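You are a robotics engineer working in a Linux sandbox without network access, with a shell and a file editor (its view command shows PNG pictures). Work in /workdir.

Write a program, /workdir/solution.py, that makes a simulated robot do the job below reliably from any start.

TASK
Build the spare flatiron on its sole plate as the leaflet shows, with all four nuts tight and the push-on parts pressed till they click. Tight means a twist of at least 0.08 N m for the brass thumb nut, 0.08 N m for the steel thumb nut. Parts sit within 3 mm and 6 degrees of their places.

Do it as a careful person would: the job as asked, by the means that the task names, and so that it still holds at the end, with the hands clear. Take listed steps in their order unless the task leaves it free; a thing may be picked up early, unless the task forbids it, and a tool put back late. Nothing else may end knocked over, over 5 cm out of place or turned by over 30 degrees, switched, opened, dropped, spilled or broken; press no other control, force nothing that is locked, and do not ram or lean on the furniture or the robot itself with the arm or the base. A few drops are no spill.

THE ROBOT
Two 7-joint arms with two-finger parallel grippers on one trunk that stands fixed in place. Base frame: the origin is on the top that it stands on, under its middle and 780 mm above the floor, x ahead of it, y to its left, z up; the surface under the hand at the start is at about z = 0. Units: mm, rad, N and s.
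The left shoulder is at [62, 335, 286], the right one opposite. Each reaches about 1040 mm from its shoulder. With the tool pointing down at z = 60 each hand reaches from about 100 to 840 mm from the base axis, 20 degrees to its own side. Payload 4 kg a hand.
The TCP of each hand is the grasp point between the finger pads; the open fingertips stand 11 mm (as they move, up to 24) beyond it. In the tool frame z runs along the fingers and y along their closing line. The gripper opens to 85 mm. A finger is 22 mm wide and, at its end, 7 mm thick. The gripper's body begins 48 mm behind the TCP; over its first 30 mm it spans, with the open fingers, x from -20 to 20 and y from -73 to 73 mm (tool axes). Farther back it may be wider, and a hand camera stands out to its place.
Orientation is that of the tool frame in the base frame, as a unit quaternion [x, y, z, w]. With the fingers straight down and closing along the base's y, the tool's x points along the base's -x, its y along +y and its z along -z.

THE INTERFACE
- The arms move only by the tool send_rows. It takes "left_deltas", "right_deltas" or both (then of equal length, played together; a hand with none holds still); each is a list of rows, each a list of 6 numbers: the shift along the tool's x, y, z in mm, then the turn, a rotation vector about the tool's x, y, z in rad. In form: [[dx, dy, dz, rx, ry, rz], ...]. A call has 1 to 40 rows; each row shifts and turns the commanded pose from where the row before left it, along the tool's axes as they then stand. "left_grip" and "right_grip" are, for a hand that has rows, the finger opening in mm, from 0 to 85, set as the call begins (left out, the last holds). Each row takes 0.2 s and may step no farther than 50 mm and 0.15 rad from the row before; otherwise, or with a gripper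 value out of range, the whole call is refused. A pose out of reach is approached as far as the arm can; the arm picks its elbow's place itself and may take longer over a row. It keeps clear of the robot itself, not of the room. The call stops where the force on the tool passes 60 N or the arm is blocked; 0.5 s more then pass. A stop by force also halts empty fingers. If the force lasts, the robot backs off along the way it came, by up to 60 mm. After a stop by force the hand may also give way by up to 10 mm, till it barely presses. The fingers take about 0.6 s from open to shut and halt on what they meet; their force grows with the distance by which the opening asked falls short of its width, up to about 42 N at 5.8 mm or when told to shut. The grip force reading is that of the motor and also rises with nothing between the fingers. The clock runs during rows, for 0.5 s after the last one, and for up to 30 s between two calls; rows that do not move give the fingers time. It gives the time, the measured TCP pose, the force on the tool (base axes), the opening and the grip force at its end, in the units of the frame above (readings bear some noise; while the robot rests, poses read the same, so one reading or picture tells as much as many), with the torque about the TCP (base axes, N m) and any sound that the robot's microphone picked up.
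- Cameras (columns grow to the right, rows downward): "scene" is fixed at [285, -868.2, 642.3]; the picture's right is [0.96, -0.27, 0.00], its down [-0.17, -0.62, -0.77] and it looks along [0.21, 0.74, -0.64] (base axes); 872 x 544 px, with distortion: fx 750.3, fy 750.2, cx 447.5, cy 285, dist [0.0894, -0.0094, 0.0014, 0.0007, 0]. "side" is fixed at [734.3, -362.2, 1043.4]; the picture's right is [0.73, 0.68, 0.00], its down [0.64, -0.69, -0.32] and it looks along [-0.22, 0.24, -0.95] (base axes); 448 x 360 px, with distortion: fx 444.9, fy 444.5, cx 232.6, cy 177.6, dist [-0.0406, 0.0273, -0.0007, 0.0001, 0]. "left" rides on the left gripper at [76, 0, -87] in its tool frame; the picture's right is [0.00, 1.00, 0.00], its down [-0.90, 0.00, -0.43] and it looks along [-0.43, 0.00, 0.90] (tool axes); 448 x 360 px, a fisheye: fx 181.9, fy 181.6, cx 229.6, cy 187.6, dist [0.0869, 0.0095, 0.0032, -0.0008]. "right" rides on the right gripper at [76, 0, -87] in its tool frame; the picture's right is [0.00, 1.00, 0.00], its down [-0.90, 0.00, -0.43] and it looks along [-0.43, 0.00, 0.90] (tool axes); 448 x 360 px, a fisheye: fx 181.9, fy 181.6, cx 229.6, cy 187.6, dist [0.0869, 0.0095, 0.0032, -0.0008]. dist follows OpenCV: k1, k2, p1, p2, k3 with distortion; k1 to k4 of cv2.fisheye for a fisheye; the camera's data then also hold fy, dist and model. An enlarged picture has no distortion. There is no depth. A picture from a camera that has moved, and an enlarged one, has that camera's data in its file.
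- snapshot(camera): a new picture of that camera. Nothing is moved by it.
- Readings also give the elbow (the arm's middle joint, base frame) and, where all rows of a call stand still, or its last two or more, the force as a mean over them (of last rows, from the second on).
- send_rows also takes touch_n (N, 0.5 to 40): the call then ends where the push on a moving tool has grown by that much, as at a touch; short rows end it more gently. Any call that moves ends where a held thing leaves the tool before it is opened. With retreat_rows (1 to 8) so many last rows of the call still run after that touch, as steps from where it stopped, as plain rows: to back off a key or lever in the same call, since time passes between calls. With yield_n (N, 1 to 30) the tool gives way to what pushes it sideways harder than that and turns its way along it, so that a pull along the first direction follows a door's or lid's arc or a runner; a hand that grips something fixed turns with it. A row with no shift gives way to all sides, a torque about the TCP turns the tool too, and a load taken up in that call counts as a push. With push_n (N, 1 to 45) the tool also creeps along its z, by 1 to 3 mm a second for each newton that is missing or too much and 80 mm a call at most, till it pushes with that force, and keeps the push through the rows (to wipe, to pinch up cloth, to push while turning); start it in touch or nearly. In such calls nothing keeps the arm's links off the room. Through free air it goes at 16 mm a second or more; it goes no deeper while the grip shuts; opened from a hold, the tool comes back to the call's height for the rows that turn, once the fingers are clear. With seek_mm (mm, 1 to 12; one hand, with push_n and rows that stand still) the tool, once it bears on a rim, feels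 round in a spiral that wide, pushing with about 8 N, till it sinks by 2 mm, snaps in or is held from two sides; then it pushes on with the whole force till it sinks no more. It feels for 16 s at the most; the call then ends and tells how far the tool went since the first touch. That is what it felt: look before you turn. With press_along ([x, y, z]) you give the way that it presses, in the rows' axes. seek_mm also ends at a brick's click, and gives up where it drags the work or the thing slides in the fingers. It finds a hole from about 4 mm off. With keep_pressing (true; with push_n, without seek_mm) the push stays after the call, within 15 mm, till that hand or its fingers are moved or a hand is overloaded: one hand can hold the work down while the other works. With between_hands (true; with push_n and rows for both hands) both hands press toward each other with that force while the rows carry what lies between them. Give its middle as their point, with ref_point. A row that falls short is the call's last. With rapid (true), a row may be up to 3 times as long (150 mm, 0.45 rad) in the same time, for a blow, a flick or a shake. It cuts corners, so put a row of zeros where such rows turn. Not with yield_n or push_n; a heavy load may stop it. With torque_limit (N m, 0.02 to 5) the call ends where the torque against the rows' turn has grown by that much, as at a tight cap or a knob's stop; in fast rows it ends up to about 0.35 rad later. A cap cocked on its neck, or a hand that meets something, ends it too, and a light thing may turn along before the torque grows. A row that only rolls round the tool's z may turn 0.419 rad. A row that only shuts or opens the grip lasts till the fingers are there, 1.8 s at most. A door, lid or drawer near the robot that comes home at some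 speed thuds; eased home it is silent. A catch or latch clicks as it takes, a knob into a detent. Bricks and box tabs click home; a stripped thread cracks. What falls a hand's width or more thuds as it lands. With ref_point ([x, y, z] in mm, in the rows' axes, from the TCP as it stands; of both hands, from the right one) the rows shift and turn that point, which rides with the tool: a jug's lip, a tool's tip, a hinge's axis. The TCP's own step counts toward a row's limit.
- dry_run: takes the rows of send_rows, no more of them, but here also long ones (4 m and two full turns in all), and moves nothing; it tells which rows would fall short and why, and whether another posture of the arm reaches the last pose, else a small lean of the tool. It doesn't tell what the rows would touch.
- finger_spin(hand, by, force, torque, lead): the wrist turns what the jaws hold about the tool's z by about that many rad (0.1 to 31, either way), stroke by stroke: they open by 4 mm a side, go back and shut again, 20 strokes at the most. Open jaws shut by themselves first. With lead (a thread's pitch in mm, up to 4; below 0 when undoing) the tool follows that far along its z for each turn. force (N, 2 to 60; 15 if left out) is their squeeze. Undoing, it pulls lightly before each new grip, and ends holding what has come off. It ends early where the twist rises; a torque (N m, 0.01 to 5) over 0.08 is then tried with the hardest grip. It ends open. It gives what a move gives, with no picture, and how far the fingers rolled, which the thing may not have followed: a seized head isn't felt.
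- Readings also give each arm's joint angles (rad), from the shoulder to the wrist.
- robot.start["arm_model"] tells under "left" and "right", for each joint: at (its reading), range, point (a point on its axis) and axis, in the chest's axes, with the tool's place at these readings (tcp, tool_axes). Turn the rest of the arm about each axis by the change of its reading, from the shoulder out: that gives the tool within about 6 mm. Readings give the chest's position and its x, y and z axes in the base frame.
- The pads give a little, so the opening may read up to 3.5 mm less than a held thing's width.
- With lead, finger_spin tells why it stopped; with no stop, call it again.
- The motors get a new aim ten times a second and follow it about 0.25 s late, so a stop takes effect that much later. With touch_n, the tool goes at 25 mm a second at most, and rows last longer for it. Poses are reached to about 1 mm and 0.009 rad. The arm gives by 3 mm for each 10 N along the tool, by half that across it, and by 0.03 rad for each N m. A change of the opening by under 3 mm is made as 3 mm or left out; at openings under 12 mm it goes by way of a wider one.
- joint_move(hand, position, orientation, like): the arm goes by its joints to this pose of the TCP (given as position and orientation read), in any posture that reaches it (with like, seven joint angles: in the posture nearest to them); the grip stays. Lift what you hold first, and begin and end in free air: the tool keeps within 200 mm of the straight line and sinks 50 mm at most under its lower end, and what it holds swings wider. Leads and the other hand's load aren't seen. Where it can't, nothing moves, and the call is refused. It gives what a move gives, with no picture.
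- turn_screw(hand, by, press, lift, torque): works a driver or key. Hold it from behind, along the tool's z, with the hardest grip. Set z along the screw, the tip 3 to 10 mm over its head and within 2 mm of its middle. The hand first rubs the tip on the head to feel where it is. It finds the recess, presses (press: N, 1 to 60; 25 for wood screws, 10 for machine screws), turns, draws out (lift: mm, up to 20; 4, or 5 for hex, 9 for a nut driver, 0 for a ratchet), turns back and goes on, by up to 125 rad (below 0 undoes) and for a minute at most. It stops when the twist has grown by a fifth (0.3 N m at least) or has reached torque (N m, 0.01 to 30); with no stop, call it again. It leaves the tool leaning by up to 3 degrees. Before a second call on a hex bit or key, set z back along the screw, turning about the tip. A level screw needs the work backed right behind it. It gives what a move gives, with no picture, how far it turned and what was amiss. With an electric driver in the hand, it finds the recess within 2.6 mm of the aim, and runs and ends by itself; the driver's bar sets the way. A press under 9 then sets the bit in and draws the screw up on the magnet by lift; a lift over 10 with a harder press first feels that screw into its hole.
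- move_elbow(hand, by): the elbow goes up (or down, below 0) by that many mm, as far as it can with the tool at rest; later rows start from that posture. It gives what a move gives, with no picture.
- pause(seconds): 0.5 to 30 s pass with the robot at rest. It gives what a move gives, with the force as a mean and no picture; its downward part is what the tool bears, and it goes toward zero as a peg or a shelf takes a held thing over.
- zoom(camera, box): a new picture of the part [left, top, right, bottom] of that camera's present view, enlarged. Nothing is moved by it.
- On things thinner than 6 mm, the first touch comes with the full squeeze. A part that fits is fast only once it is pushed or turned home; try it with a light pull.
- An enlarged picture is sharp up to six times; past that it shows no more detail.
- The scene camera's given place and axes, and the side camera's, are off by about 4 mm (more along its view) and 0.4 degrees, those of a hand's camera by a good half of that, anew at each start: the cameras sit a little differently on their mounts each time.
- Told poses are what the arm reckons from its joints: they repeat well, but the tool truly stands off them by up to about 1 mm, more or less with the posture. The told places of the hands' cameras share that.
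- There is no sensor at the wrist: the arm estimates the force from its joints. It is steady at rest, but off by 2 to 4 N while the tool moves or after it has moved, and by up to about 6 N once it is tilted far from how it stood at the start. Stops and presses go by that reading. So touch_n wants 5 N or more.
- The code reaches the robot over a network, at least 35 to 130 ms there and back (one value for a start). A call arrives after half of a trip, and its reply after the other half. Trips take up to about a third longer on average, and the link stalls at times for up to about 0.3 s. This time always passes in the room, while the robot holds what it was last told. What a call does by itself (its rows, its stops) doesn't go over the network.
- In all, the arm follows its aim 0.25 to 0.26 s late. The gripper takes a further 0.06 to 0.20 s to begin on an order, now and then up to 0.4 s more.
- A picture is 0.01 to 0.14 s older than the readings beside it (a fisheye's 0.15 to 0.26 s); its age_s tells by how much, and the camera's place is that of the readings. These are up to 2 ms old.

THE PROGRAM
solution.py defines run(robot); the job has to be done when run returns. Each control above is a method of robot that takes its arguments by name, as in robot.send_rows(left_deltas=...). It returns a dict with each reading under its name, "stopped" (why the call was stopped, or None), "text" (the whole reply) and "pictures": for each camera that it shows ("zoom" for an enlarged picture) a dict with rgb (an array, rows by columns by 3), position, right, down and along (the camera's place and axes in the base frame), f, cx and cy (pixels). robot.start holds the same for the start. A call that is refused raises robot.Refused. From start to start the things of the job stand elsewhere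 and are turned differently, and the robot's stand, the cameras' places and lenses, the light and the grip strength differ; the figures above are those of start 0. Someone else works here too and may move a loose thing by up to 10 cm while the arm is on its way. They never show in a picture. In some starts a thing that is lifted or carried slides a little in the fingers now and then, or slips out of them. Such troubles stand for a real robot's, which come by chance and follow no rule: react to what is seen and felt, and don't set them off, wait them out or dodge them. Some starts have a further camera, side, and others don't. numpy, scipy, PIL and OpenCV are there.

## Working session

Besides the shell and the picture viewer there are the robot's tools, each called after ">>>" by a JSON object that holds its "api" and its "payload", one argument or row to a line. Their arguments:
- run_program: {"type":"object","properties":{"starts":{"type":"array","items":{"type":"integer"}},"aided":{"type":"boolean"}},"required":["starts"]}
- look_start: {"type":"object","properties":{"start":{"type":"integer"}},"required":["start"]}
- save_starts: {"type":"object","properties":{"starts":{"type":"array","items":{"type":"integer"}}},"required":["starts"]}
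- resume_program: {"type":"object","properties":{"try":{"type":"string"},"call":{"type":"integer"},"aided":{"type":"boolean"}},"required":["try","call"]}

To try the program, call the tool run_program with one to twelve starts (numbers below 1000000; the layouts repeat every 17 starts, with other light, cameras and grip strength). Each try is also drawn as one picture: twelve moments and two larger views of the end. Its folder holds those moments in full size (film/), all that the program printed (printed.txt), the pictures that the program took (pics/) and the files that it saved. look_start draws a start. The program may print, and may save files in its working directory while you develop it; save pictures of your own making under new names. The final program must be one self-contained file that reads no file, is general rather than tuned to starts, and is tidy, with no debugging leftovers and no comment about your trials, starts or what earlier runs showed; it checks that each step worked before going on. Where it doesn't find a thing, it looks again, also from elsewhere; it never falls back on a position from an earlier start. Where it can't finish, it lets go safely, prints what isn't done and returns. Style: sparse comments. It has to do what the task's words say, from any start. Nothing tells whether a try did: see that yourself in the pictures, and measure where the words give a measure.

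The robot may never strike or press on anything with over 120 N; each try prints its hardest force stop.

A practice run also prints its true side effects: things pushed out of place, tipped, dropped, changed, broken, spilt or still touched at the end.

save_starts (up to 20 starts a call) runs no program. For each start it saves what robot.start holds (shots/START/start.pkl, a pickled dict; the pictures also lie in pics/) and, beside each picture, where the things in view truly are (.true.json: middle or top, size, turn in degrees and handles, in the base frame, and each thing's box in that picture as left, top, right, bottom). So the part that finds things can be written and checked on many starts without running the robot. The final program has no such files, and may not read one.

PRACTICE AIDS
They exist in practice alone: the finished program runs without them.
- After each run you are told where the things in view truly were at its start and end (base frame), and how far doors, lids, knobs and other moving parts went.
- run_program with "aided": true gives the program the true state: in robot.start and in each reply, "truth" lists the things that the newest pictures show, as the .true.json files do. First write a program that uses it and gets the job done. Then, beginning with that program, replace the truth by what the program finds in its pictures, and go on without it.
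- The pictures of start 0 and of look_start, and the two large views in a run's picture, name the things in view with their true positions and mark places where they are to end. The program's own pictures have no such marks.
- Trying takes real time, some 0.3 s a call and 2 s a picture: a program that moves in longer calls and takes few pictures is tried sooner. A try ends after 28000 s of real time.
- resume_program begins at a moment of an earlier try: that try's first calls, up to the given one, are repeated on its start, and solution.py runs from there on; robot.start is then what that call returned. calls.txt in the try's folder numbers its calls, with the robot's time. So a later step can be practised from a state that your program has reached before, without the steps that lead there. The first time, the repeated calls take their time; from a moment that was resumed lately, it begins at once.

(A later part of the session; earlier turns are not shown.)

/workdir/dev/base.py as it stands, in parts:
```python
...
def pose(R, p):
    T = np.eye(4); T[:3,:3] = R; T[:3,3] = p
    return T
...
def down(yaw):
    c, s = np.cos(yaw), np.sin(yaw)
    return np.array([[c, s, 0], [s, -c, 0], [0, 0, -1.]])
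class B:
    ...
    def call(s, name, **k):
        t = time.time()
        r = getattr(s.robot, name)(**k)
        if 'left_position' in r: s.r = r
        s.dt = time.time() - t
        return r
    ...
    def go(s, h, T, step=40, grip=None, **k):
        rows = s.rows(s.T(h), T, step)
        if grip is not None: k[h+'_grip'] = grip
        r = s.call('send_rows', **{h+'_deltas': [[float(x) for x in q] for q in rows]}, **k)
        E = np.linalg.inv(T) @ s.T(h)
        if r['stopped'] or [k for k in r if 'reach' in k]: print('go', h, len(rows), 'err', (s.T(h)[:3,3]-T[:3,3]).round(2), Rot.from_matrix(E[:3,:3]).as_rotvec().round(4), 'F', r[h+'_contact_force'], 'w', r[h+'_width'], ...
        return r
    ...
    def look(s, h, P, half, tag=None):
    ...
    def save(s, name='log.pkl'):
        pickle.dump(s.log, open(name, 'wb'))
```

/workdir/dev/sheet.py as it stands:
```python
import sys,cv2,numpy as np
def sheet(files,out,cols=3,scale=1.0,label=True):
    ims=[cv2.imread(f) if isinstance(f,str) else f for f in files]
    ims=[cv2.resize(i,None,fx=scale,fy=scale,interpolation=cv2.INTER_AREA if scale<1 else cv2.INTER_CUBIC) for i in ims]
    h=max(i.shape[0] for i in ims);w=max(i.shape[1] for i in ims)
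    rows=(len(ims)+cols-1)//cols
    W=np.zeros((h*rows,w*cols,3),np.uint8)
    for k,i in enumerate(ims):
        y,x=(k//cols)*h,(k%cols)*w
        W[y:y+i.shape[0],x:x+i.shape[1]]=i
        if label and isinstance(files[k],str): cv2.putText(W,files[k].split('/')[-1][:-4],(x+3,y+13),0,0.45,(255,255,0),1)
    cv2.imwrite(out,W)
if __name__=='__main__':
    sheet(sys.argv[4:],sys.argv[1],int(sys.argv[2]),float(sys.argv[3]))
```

```bash
cd /workdir; ls runs/005_start0; python3 - <<'EOF'
import pickle,cv2,sys,numpy as np
sys.path.insert(0,'dev')
from sheet import sheet
L=pickle.load(open('runs/005_start0/log.pkl','rb'))
print(len(L))
def lab(i):
    im=L[i]['pic']['rgb'][...,::-1].copy(); cv2.putText(im,f"{i} f{L[i]['pic']['f']:.0f}",(3,16),0,0.6,(255,255,0),1); return im
tags=[l['tag'] for l in L]
sm=[i for i,t in enumerate(tags) if any(k in t for k in('spacer','thermostat','block','nut','spindle','fuse','knob'))]
sheet([lab(i) for i in sm],'pics/s.png',10,0.44)
print([(i,t[:8]) for i,t in enumerate(tags) if i not in sm])
EOF
```

```text
calls.txt
film
film.png
log.pkl
pics
printed.txt
solution.py
111
[(10, 'beige he'), (11, 'beige he'), (12, 'beige he'), (13, 'beige he'), (14, 'black pr'), (15, 'black pr'), (16, 'black pr'), (17, 'black pr'), (28, 'beige he'), (29, 'beige he'), (30, 'beige he'), (31, 'beige he'), (32, 'black pr'), (33, 'black pr'), (34, 'black pr'), (35, 'black pr'), (46, 'beige he'), (47, 'beige he'), (48, 'beige he'), (49, 'beige he'), (50, 'black pr'), (51, 'black pr'), (52, 'black pr'), (53, 'black pr'), (54, 'bulb'), (55, 'handle'), (56, 'handle_d'), (57, 'handle_d'), (58, 'handle_d'), (59, 'deck'), (60, 'deck_d'), (61, 'deck_d'), (62, 'deck_d'), (63, 'cover'), (64, 'cover_d'), (65, 'cover_d'), (66, 'cover_d'), (67, 'capsleev'), (68, 'sole'), (69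, 'sole_d'), (70, 'sole_d'), (71, 'sole_d'), (72, 'sole_d'), (73, 'bulb'), (74, 'handle'), (75, 'handle_d'), (76, 'handle_d'), (77, 'handle_d'), (78, 'deck'), (79, 'deck_d'), (80, 'deck_d'), (81, 'deck_d'), (82, 'cover'), (83, 'cover_d'), (84, 'cover_d'), (85, 'cover_d'), (86, 'capsleev'), (87, 'sole'), (88, 'sole_d'), (89, 'sole_d'), (90, 'sole_d'), (91, 'sole_d'), (92, 'bulb'), (93, 'handle'), (94, 'handle_d'), (95, 'handle_d'), (96, 'handle_d'), (97, 'deck'), (98, 'deck_d'), (99, 'deck_d'), (100, 'deck_d'), (101, 'cover'), (102, 'cover_d'), (103, 'cover_d'), (104, 'cover_d'), (105, 'capsleev'), (106, 'sole'), (107, 'sole_d'), (108, 'sole_d'), (109, 'sole_d'), (110, 'sole_d')]
```

View /workdir/pics/s.png

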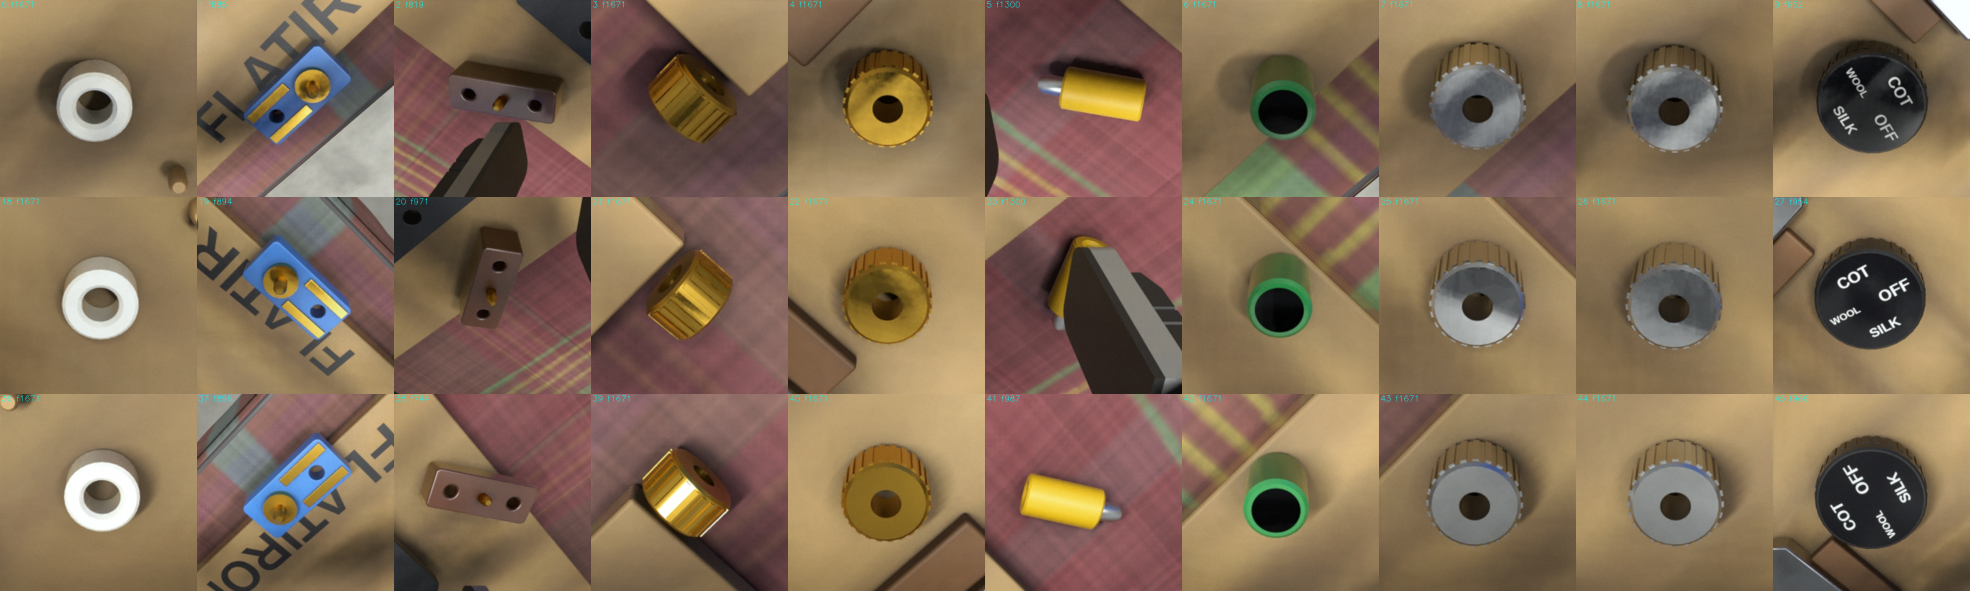

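```bash
cd /workdir; cat > dev/show.py <<'EOF'
import pickle,cv2,sys,numpy as np
sys.path.insert(0,'/workdir/dev')
from sheet import sheet
def show(L,idx,cols,scale,out='/workdir/pics/s.png'):
    def lab(i):
        im=L[i]['pic']['rgb'][...,::-1].copy(); cv2.putText(im,f"{i} f{L[i]['pic']['f']:.0f}",(3,16),0,0.6,(255,255,0),1); return im
    sheet([lab(i) for i in idx],out,cols,scale)
if __name__=='__main__':
    L=pickle.load(open(sys.argv[1],'rb'))
    show(L,eval(sys.argv[4]),int(sys.argv[2]),float(sys.argv[3]))
EOF
python3 dev/show.py runs/005_start0/log.pkl 4 1 "[46,50,54,55,56,58,59,63,67,68,86,87]"
```

```text
(no output)
```

View /workdir/pics/s.png

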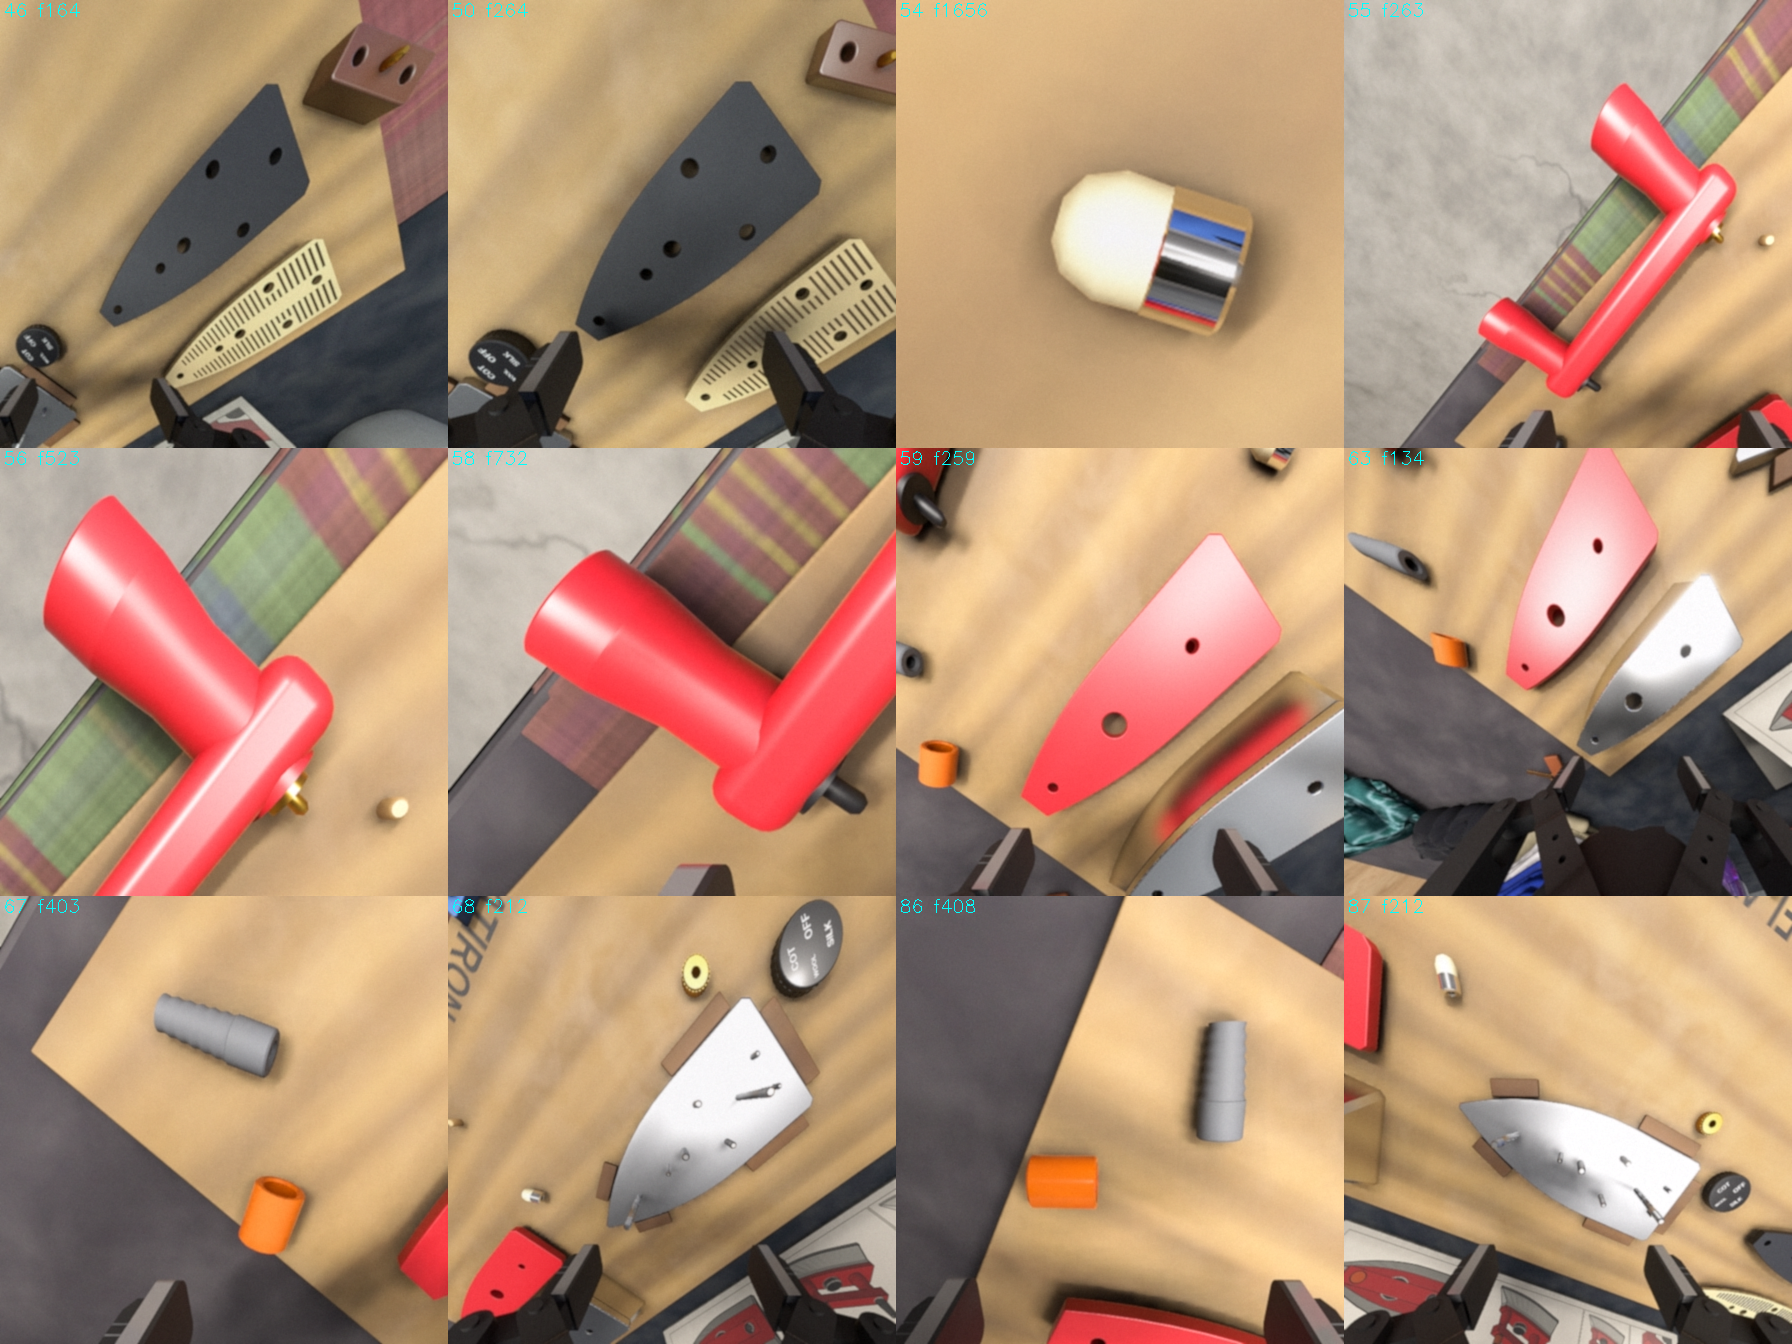

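```bash
cd /workdir
python3 - <<'EOF'
import pickle,numpy as np,cv2,sys
sys.path.insert(0,'dev')
from base import *
from sheet import sheet
ims=[]
for i in range(17):
    s=pickle.load(open(f'/workdir/shots/{i}/start.pkl','rb'))
    o=[]
    for h in ('left','right'):
        p=s['pictures'][h]
        T=pose(Rot.from_quat(s[h+'_orientation']).as_matrix(),s[h+'_position'])
        C=np.linalg.inv(T)@pose(np.array([p['right'],p['down'],p['along']]).T,p['position'])
        o.append(f"{C[:3,3].round(2)} {C[:3,2].round(4)} {p['cx']} {p['cy']}")
        if i<6: ims.append(p['rgb'][190:300,110:350,::-1])
    if i<5: print(i,*o)
sheet(ims,'pics/s.png',4,2)
EOF
cat > dev/e3.py <<'EOF'
def run(robot):
    b = B(robot)
    D = np.radians
    for h,P,yaw in (('right',[400,-190,75],D(135)),('left',[560,-60,110],D(-45))):
        T=pose(down(yaw), P)
        b.call('joint_move', hand=h, position=[P[0],P[1],200], orientation=list(Rot.from_matrix(T[:3,:3]).as_quat()), like=[-0.2,0.6,0,1.5,0,1.0,0] if h=='right' else [0.6,0.7,0,1.2,0,1.2,0])
        print(b.r[h+'_joint angles'], b.r['time_s'], b.dt)
        b.go(h,T)
        for w in (85,70,55,40,25,12,0):
            b.call('send_rows', **{h+'_deltas':[[0]*6]*5, h+'_grip':w})
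            print(w, b.r[h+'_width'], b.r[h+'_finger_force'])
            Tt=b.T(h)
            for s in (-1,1):
                b.look(h,(Tt@[0,s*(w/2+3),8,1])[:3],26,'finger')
            if w in (85,12): 
                r=b.call('snapshot',camera=h); b.log.append(dict(h=h,T=b.T(h),pic=r['pictures'][h],tag='fish',width=b.r[h+'_width']))
                p=b.robot.start['pictures']['scene']; q=np.array([p['right'],p['down'],p['along']])@((Tt@[0,0,-70,1])[:3]-p['position']); u,v=p['cx']+p['f']*q[0]/q[2],p['cy']+p['f']*q[1]/q[2]; k=p['f']/q[2]*130
                r=b.call('zoom',camera='scene',box=[int(max(0,u-k*1.6)),int(max(0,v-k)),int(min(872,u+k*1.6)),int(min(544,v+k))]); b.log.append(dict(h=h,T=b.T(h),pic=r['pictures']['zoom'],tag='scene',width=b.r[h+'_width']))
        b.go(h,pose(down(yaw),[P[0]-50,P[1]-150,250]))
    b.save()
    print(' '*3000)
EOF
cat dev/base.py dev/e3.py > solution.py
```

```text
0 [ 75.93   0.5  -87.55] [-4.283e-01  2.000e-04  9.037e-01] 229.6 187.6 [ 76.3    0.91 -86.  ] [-4.293e-01 -1.000e-04  9.031e-01] 229.6 187.6
1 [ 76.    0.4 -87.5] [-0.4326  0.0013  0.9016] 229.6 187.6 [ 75.73   1.15 -85.95] [-0.4329  0.0013  0.9014] 229.6 187.6
2 [ 75.5  -0.5 -87.5] [-4.300e-01  5.000e-04  9.028e-01] 229.6 187.6 [ 76.5  -0.5 -86.1] [-4.295e-01 -1.000e-04  9.031e-01] 229.6 187.6
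3 [ 76.12  -0.28 -87.75] [-4.283e-01  5.000e-04  9.037e-01] 229.6 187.6 [ 76.83   0.33 -86.25] [-4.298e-01  6.000e-04  9.029e-01] 229.6 187.6
4 [ 75.6   -0.25 -87.7 ] [-4.307e-01  4.000e-04  9.025e-01] 229.6 187.6 [ 75.5   -0.97 -86.1 ] [-4.314e-01  5.000e-04  9.022e-01] 229.6 187.6
```

View /workdir/pics/s.png

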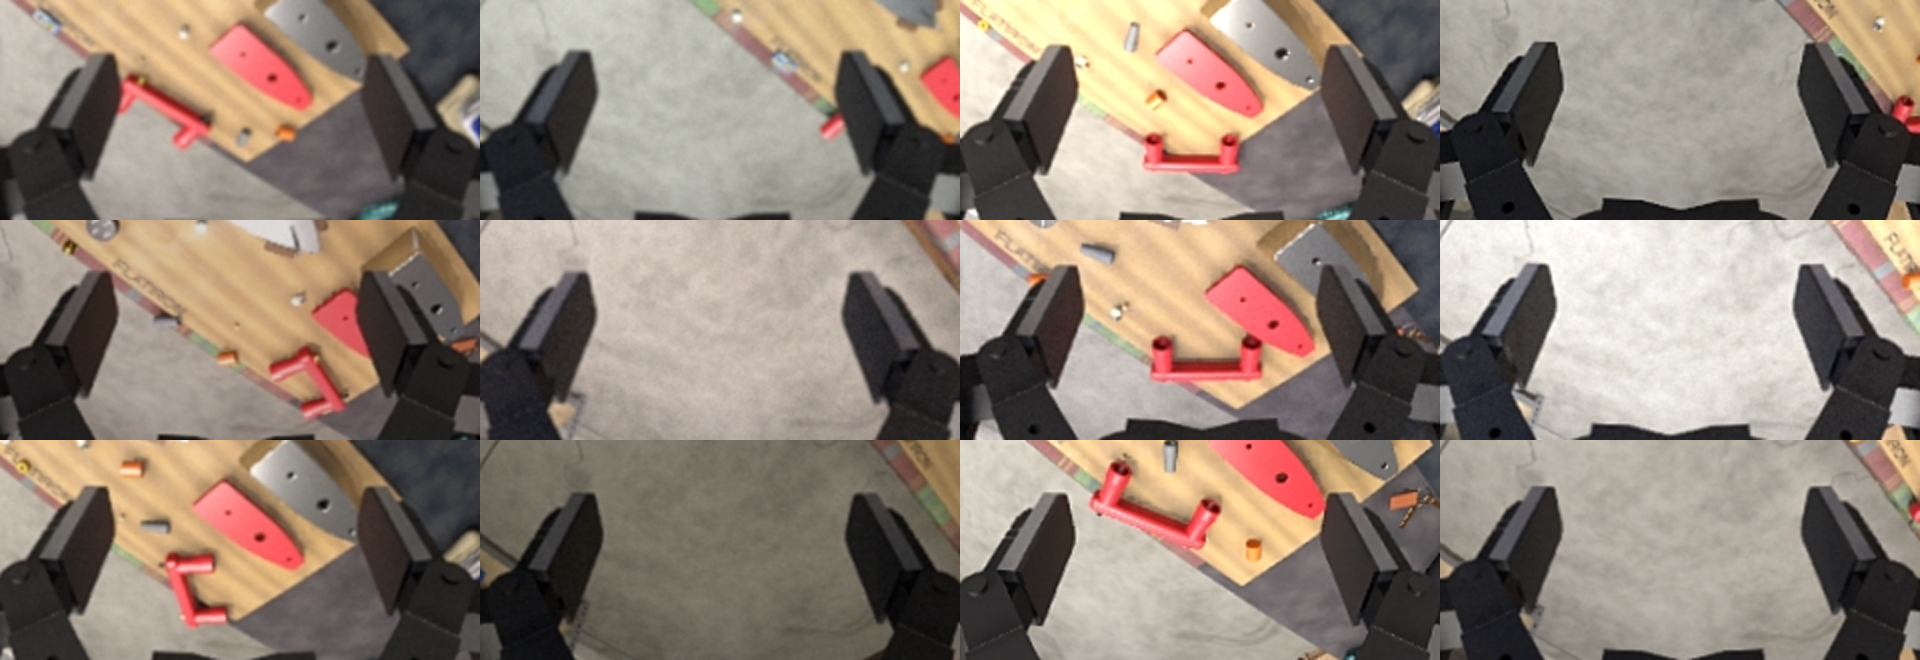

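>>> {"api": "run_program", "payload": {
  "starts": [1,10,13]
}}

```text
start 1: the program ran to its end; ended at 46 s after 56 calls; force stops 0; side effects: none; picture: runs/006_start1/film.png
truly, at the start (base frame, mm): beige heating element middle [244.0, -152.0, 18.0], turned 45.0 degrees; black pressure plate middle [304.0, -212.0, 20.0], turned 45.0 degrees; white ceramic spacer middle [420.0, -222.0, 13.0], turned 174.0 degrees; blue thermostat middle [480.0, -124.0, 18.0], turned 35.0 degrees; brown terminal block middle [487.0, -285.0, 19.0], turned -176.0 degrees; shiny iron cover middle [618.0, 200.0, 29.0], turned 45.0 degrees; red iron deck middle [677.0, 125.0, 21.0], turned 45.0 degrees; brass thumb nut middle [545.0, -260.0, 5.0], turned 30.0 degrees; brass thumb nut middle [603.0, -186.0, 5.0], turned 26.0 degrees; yellow spindle middle [345.0, -121.0, 15.0], turned 179.0 degrees; green thermal fuse middle [196.0, -235.0, 16.0], turned -163.0 degrees; steel thumb nut middle [356.0, -308.0, 15.0], turned 129.0 degrees; steel thumb nut middle [400.0, -118.0, 15.0], turned 7.0 degrees; black temperature knob middle [390.0, -347.0, 15.0], turned 145.0 degrees; red iron handle middle [827.0, 90.0, 22.0], turned 88.0 degrees; small pilot bulb middle [651.0, -51.0, 15.0], turned 149.0 degrees
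truly, at the end (base frame, mm): beige heating element middle [244.0, -152.0, 18.0], turned 45.0 degrees; black pressure plate middle [304.0, -212.0, 20.0], turned 45.0 degrees; white ceramic spacer middle [420.0, -222.0, 13.0], turned 174.0 degrees; blue thermostat middle [480.0, -124.0, 18.0], turned 35.0 degrees; brown terminal block middle [487.0, -285.0, 19.0], turned -176.0 degrees; shiny iron cover middle [618.0, 200.0, 29.0], turned 45.0 degrees; red iron deck middle [677.0, 125.0, 21.0], turned 45.0 degrees; brass thumb nut middle [545.0, -260.0, 5.0], turned 30.0 degrees; brass thumb nut middle [603.0, -186.0, 5.0], turned 26.0 degrees; yellow spindle middle [345.0, -121.0, 15.0], turned 179.0 degrees; green thermal fuse middle [196.0, -235.0, 16.0], turned -163.0 degrees; steel thumb nut middle [356.0, -308.0, 15.0], turned 129.0 degrees; steel thumb nut middle [400.0, -118.0, 15.0], turned 7.0 degrees; black temperature knob middle [390.0, -347.0, 15.0], turned 145.0 degrees; red iron handle middle [827.0, 90.0, 22.0], turned 88.0 degrees; small pilot bulb middle [651.0, -51.0, 15.0], turned 149.0 degrees

start 10: the program ran to its end; ended at 55 s after 56 calls; force stops 0; side effects: none; picture: runs/006_start10/film.png
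truly, at the start (base frame, mm): beige heating element middle [244.0, -152.0, 18.0], turned 45.0 degrees; black pressure plate middle [304.0, -212.0, 20.0], turned 45.0 degrees; white ceramic spacer middle [487.0, -312.0, 4.0], turned 171.0 degrees; blue thermostat middle [420.0, -319.0, 18.0], turned 48.0 degrees; brown terminal block middle [351.0, -407.0, 19.0], turned -85.0 degrees; shiny iron cover middle [618.0, 200.0, 29.0], turned 45.0 degrees; red iron deck middle [677.0, 125.0, 21.0], turned 45.0 degrees; brass thumb nut middle [473.0, -275.0, 14.0], turned 52.0 degrees; brass thumb nut middle [416.0, -158.0, 14.0], turned -134.0 degrees; yellow spindle middle [302.0, -388.0, 9.0], turned -122.0 degrees; green thermal fuse middle [468.0, -178.0, 16.0], turned -116.0 degrees; steel thumb nut middle [571.0, -136.0, 15.0], turned 135.0 degrees; steel thumb nut middle [550.0, -251.0, 6.0], turned 20.0 degrees; black temperature knob middle [372.0, -123.0, 15.0], turned -58.0 degrees; red iron handle middle [742.0, 71.0, 47.0], turned 45.0 degrees; small pilot bulb middle [642.0, -130.0, 15.0], turned -172.0 degrees
truly, at the end (base frame, mm): beige heating element middle [244.0, -152.0, 18.0], turned 45.0 degrees; black pressure plate middle [304.0, -212.0, 20.0], turned 45.0 degrees; white ceramic spacer middle [487.0, -312.0, 4.0], turned 171.0 degrees; blue thermostat middle [420.0, -319.0, 18.0], turned 48.0 degrees; brown terminal block middle [351.0, -407.0, 19.0], turned -85.0 degrees; shiny iron cover middle [618.0, 200.0, 29.0], turned 45.0 degrees; red iron deck middle [677.0, 125.0, 21.0], turned 45.0 degrees; brass thumb nut middle [473.0, -275.0, 14.0], turned 52.0 degrees; brass thumb nut middle [416.0, -158.0, 14.0], turned -134.0 degrees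; yellow spindle middle [302.0, -388.0, 9.0], turned -122.0 degrees; green thermal fuse middle [468.0, -178.0, 16.0], turned -116.0 degrees; steel thumb nut middle [571.0, -136.0, 15.0], turned 135.0 degrees; steel thumb nut middle [550.0, -251.0, 6.0], turned 20.0 degrees; black temperature knob middle [372.0, -123.0, 15.0], turned -58.0 degrees; red iron handle middle [742.0, 71.0, 47.0], turned 45.0 degrees; small pilot bulb middle [642.0, -130.0, 15.0], turned -172.0 degrees

start 13: the program ran to its end; ended at 53 s after 56 calls; force stops 0; side effects: none; picture: runs/006_start13/film.png
truly, at the start (base frame, mm): beige heating element middle [244.0, -152.0, 18.0], turned 45.0 degrees; black pressure plate middle [304.0, -212.0, 20.0], turned 45.0 degrees; white ceramic spacer middle [529.0, -113.0, 13.0], turned -93.0 degrees; blue thermostat middle [476.0, -157.0, 18.0], turned -55.0 degrees; brown terminal block middle [417.0, -345.0, 19.0], turned -178.0 degrees; shiny iron cover middle [618.0, 200.0, 29.0], turned 45.0 degrees; red iron deck middle [677.0, 125.0, 21.0], turned 45.0 degrees; brass thumb nut middle [324.0, -416.0, 5.0], turned -133.0 degrees; brass thumb nut middle [554.0, -214.0, 14.0], turned 7.0 degrees; yellow spindle middle [355.0, -97.0, 15.0], turned 177.0 degrees; green thermal fuse middle [324.0, -328.0, 16.0], turned 156.0 degrees; steel thumb nut middle [434.0, -177.0, 15.0], turned -60.0 degrees; steel thumb nut middle [385.0, -417.0, 8.0], turned -133.0 degrees; black temperature knob middle [397.0, -132.0, 15.0], turned -59.0 degrees; red iron handle middle [718.0, 47.0, 22.0], turned 54.0 degrees; small pilot bulb middle [815.0, 39.0, 15.0], turned 62.0 degrees
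truly, at the end (base frame, mm): beige heating element middle [244.0, -152.0, 18.0], turned 45.0 degrees; black pressure plate middle [304.0, -212.0, 20.0], turned 45.0 degrees; white ceramic spacer middle [529.0, -113.0, 13.0], turned -93.0 degrees; blue thermostat middle [476.0, -157.0, 18.0], turned -55.0 degrees; brown terminal block middle [417.0, -345.0, 19.0], turned -178.0 degrees; shiny iron cover middle [618.0, 200.0, 29.0], turned 45.0 degrees; red iron deck middle [677.0, 125.0, 21.0], turned 45.0 degrees; brass thumb nut middle [324.0, -416.0, 5.0], turned -133.0 degrees; brass thumb nut middle [554.0, -214.0, 14.0], turned 7.0 degrees; yellow spindle middle [355.0, -97.0, 15.0], turned 177.0 degrees; green thermal fuse middle [324.0, -328.0, 16.0], turned 156.0 degrees; steel thumb nut middle [434.0, -177.0, 15.0], turned -60.0 degrees; steel thumb nut middle [385.0, -417.0, 8.0], turned -133.0 degrees; black temperature knob middle [397.0, -132.0, 15.0], turned -59.0 degrees; red iron handle middle [718.0, 47.0, 22.0], turned 54.0 degrees; small pilot bulb middle [815.0, 39.0, 15.0], turned 62.0 degrees
```

```bash
cd /workdir; ls -la --time-style=full-iso runs/*start1 runs/*start10 runs/*start13 | grep -v "^d"; cat runs/*start1/printed.txt | head -30
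```

```text
runs/006_start1:
total 25324
-rw-r--r-- 1 agent agent      939 1970-01-01 00:00:00.000000000 +0000 calls.txt
-rw-r--r-- 1 agent agent  1375184 1970-01-01 00:00:00.000000000 +0000 film.png
-rw-r--r-- 1 agent agent 24519239 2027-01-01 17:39:48.285845958 +0000 log.pkl
-rw-r--r-- 1 agent agent     3534 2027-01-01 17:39:48.285845958 +0000 printed.txt
-rw-r--r-- 1 agent agent     4564 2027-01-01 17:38:47.190836281 +0000 solution.py

runs/006_start10:
total 25476
-rw-r--r-- 1 agent agent      949 1970-01-01 00:00:00.000000000 +0000 calls.txt
-rw-r--r-- 1 agent agent  1530775 1970-01-01 00:00:00.000000000 +0000 film.png
-rw-r--r-- 1 agent agent 24519239 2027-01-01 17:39:56.661846311 +0000 log.pkl
-rw-r--r-- 1 agent agent     3540 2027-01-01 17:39:56.661846311 +0000 printed.txt
-rw-r--r-- 1 agent agent     4564 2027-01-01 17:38:48.033884314 +0000 solution.py

runs/006_start13:
total 25516
-rw-r--r-- 1 agent agent      949 1970-01-01 00:00:00.000000000 +0000 calls.txt
-rw-r--r-- 1 agent agent  1569936 1970-01-01 00:00:00.000000000 +0000 film.png
-rw-r--r-- 1 agent agent 24519239 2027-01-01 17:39:57.177846333 +0000 log.pkl
-rw-r--r-- 1 agent agent     3532 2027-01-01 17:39:57.177846333 +0000 printed.txt
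-rw-r--r-- 1 agent agent     4564 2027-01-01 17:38:48.419637119 +0000 solution.py
[-0.466, 0.6, -1.285, 1.895, 0.639, 1.143, 1.297] 4.2 3.5236923694610596
85 85.1 0.1
70 70.1 0.0
55 55.0 0.1
40 40.0 0.1
25 25.3 0.1
12 12.2 0.1
0 0.0 29.4
[0.71, 0.876, 0.14, 0.843, -0.113, 1.431, 0.187] 28.4 8.249093294143677
85 85.1 0.2
70 70.4 0.1
55 55.0 0.0
40 40.3 0.0
25 25.3 0.0
12 12.5 0.0
0 0.0 28.2
go left 6 err [  5.6  20.8 -18.2] [-0.0022  0.0052 -0.0014] F [-0.5, -0.2, 1.1] w 0.0 q [0.853, 1.19, 0.202, 0.054, -0.199, 1.894, -0.059] t 45.6 real 3.51 None ['left hand out of reach, approached as far as the arm can']
                                                                                                                                                                                                                                                                                                                                                                                                                                                                                                                                                                                                                                                                                                                                                                                                                                                                                                                                                                                                                                                                                                                                                                                                                                                                                                                                                                                                                                                                                                                                                                                                                                                                                                                                                                                                                                                         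                                                                                                                                                                                                                                                                                                                                                                                                                                                                                                                                                                                                                                                                                                                                                                                                                                                                                                                                                                                                                                                                                                                                                                                                                                                               
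```

```bash
cd /workdir
python3 - <<'EOF'
import pickle,numpy as np,cv2,sys
sys.path.insert(0,'dev')
from base import *
from show import show
L=pickle.load(open('runs/005_start0/log.pkl','rb'))
for h in ('left','right'):
    X=[]
    for l in L:
        if l['h']!=h: continue
        p=l['pic'];C=np.linalg.inv(l['T'])@pose(np.array([p['right'],p['down'],p['along']]).T,p['position'])
        X.append(np.r_[C[:3,3],C[:3,2]*1000])
    X=np.array(X);print(h,X.mean(0).round(2),X.std(0).round(2)); print(X[::9].round(1))
L=pickle.load(open('runs/006_start1/log.pkl','rb'))
print([(i,l['tag'],l['width']) for i,l in enumerate(L)][:18])
show(L,[0,1,6,7,10,12,13,17],4,1)
L2=pickle.load(open('runs/006_start13/log.pkl','rb'))
show([L[3],L[15],L2[3],L2[15]],range(4),2,1,'pics/s2.png')
EOF
```

```text
left [ 7.5410e+01 -1.0000e-02 -8.7680e+01 -4.3093e+02  4.4000e-01  9.0240e+02] [0.26 0.41 0.13 0.59 1.02 0.29]
[[ 7.560e+01  4.000e-01 -8.770e+01 -4.319e+02  1.400e+00  9.020e+02]
 [ 7.550e+01  4.000e-01 -8.750e+01 -4.314e+02  7.000e-01  9.021e+02]
 [ 7.550e+01  4.000e-01 -8.760e+01 -4.302e+02  1.700e+00  9.027e+02]
 [ 7.500e+01 -1.000e-01 -8.770e+01 -4.311e+02  1.200e+00  9.023e+02]
 [ 7.510e+01  2.000e-01 -8.750e+01 -4.306e+02  0.000e+00  9.025e+02]
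 [ 7.550e+01 -6.000e-01 -8.780e+01 -4.307e+02  5.000e-01  9.026e+02]
 [ 7.580e+01 -6.000e-01 -8.760e+01 -4.318e+02  4.000e-01  9.020e+02]]
right [ 7.5450e+01 -2.5000e-01 -8.6070e+01 -4.3061e+02  2.0000e-01  9.0254e+02] [0.73 0.74 0.15 0.91 1.42 0.44]
[[ 7.650e+01 -3.000e-01 -8.600e+01 -4.299e+02 -1.700e+00  9.029e+02]
 [ 7.650e+01 -7.000e-01 -8.640e+01 -4.295e+02 -1.900e+00  9.031e+02]
 [ 7.500e+01 -6.000e-01 -8.610e+01 -4.314e+02 -1.000e-01  9.022e+02]
 [ 7.500e+01 -9.000e-01 -8.630e+01 -4.306e+02  1.100e+00  9.025e+02]
 [ 7.510e+01  6.000e-01 -8.600e+01 -4.320e+02  1.900e+00  9.019e+02]
 [ 7.470e+01  8.000e-01 -8.600e+01 -4.296e+02  1.100e+00  9.030e+02]]
[(0, 'finger', 85.1), (1, 'finger', 85.1), (2, 'fish', 85.1), (3, 'scene', 85.1), (4, 'finger', 70.1), (5, 'finger', 70.1), (6, 'finger', 55.0), (7, 'finger', 55.0), (8, 'finger', 40.0), (9, 'finger', 40.0), (10, 'finger', 25.3), (11, 'finger', 25.3), (12, 'finger', 12.2), (13, 'finger', 12.2), (14, 'fish', 12.2), (15, 'scene', 12.2), (16, 'finger', 0.0), (17, 'finger', 0.0)]
```

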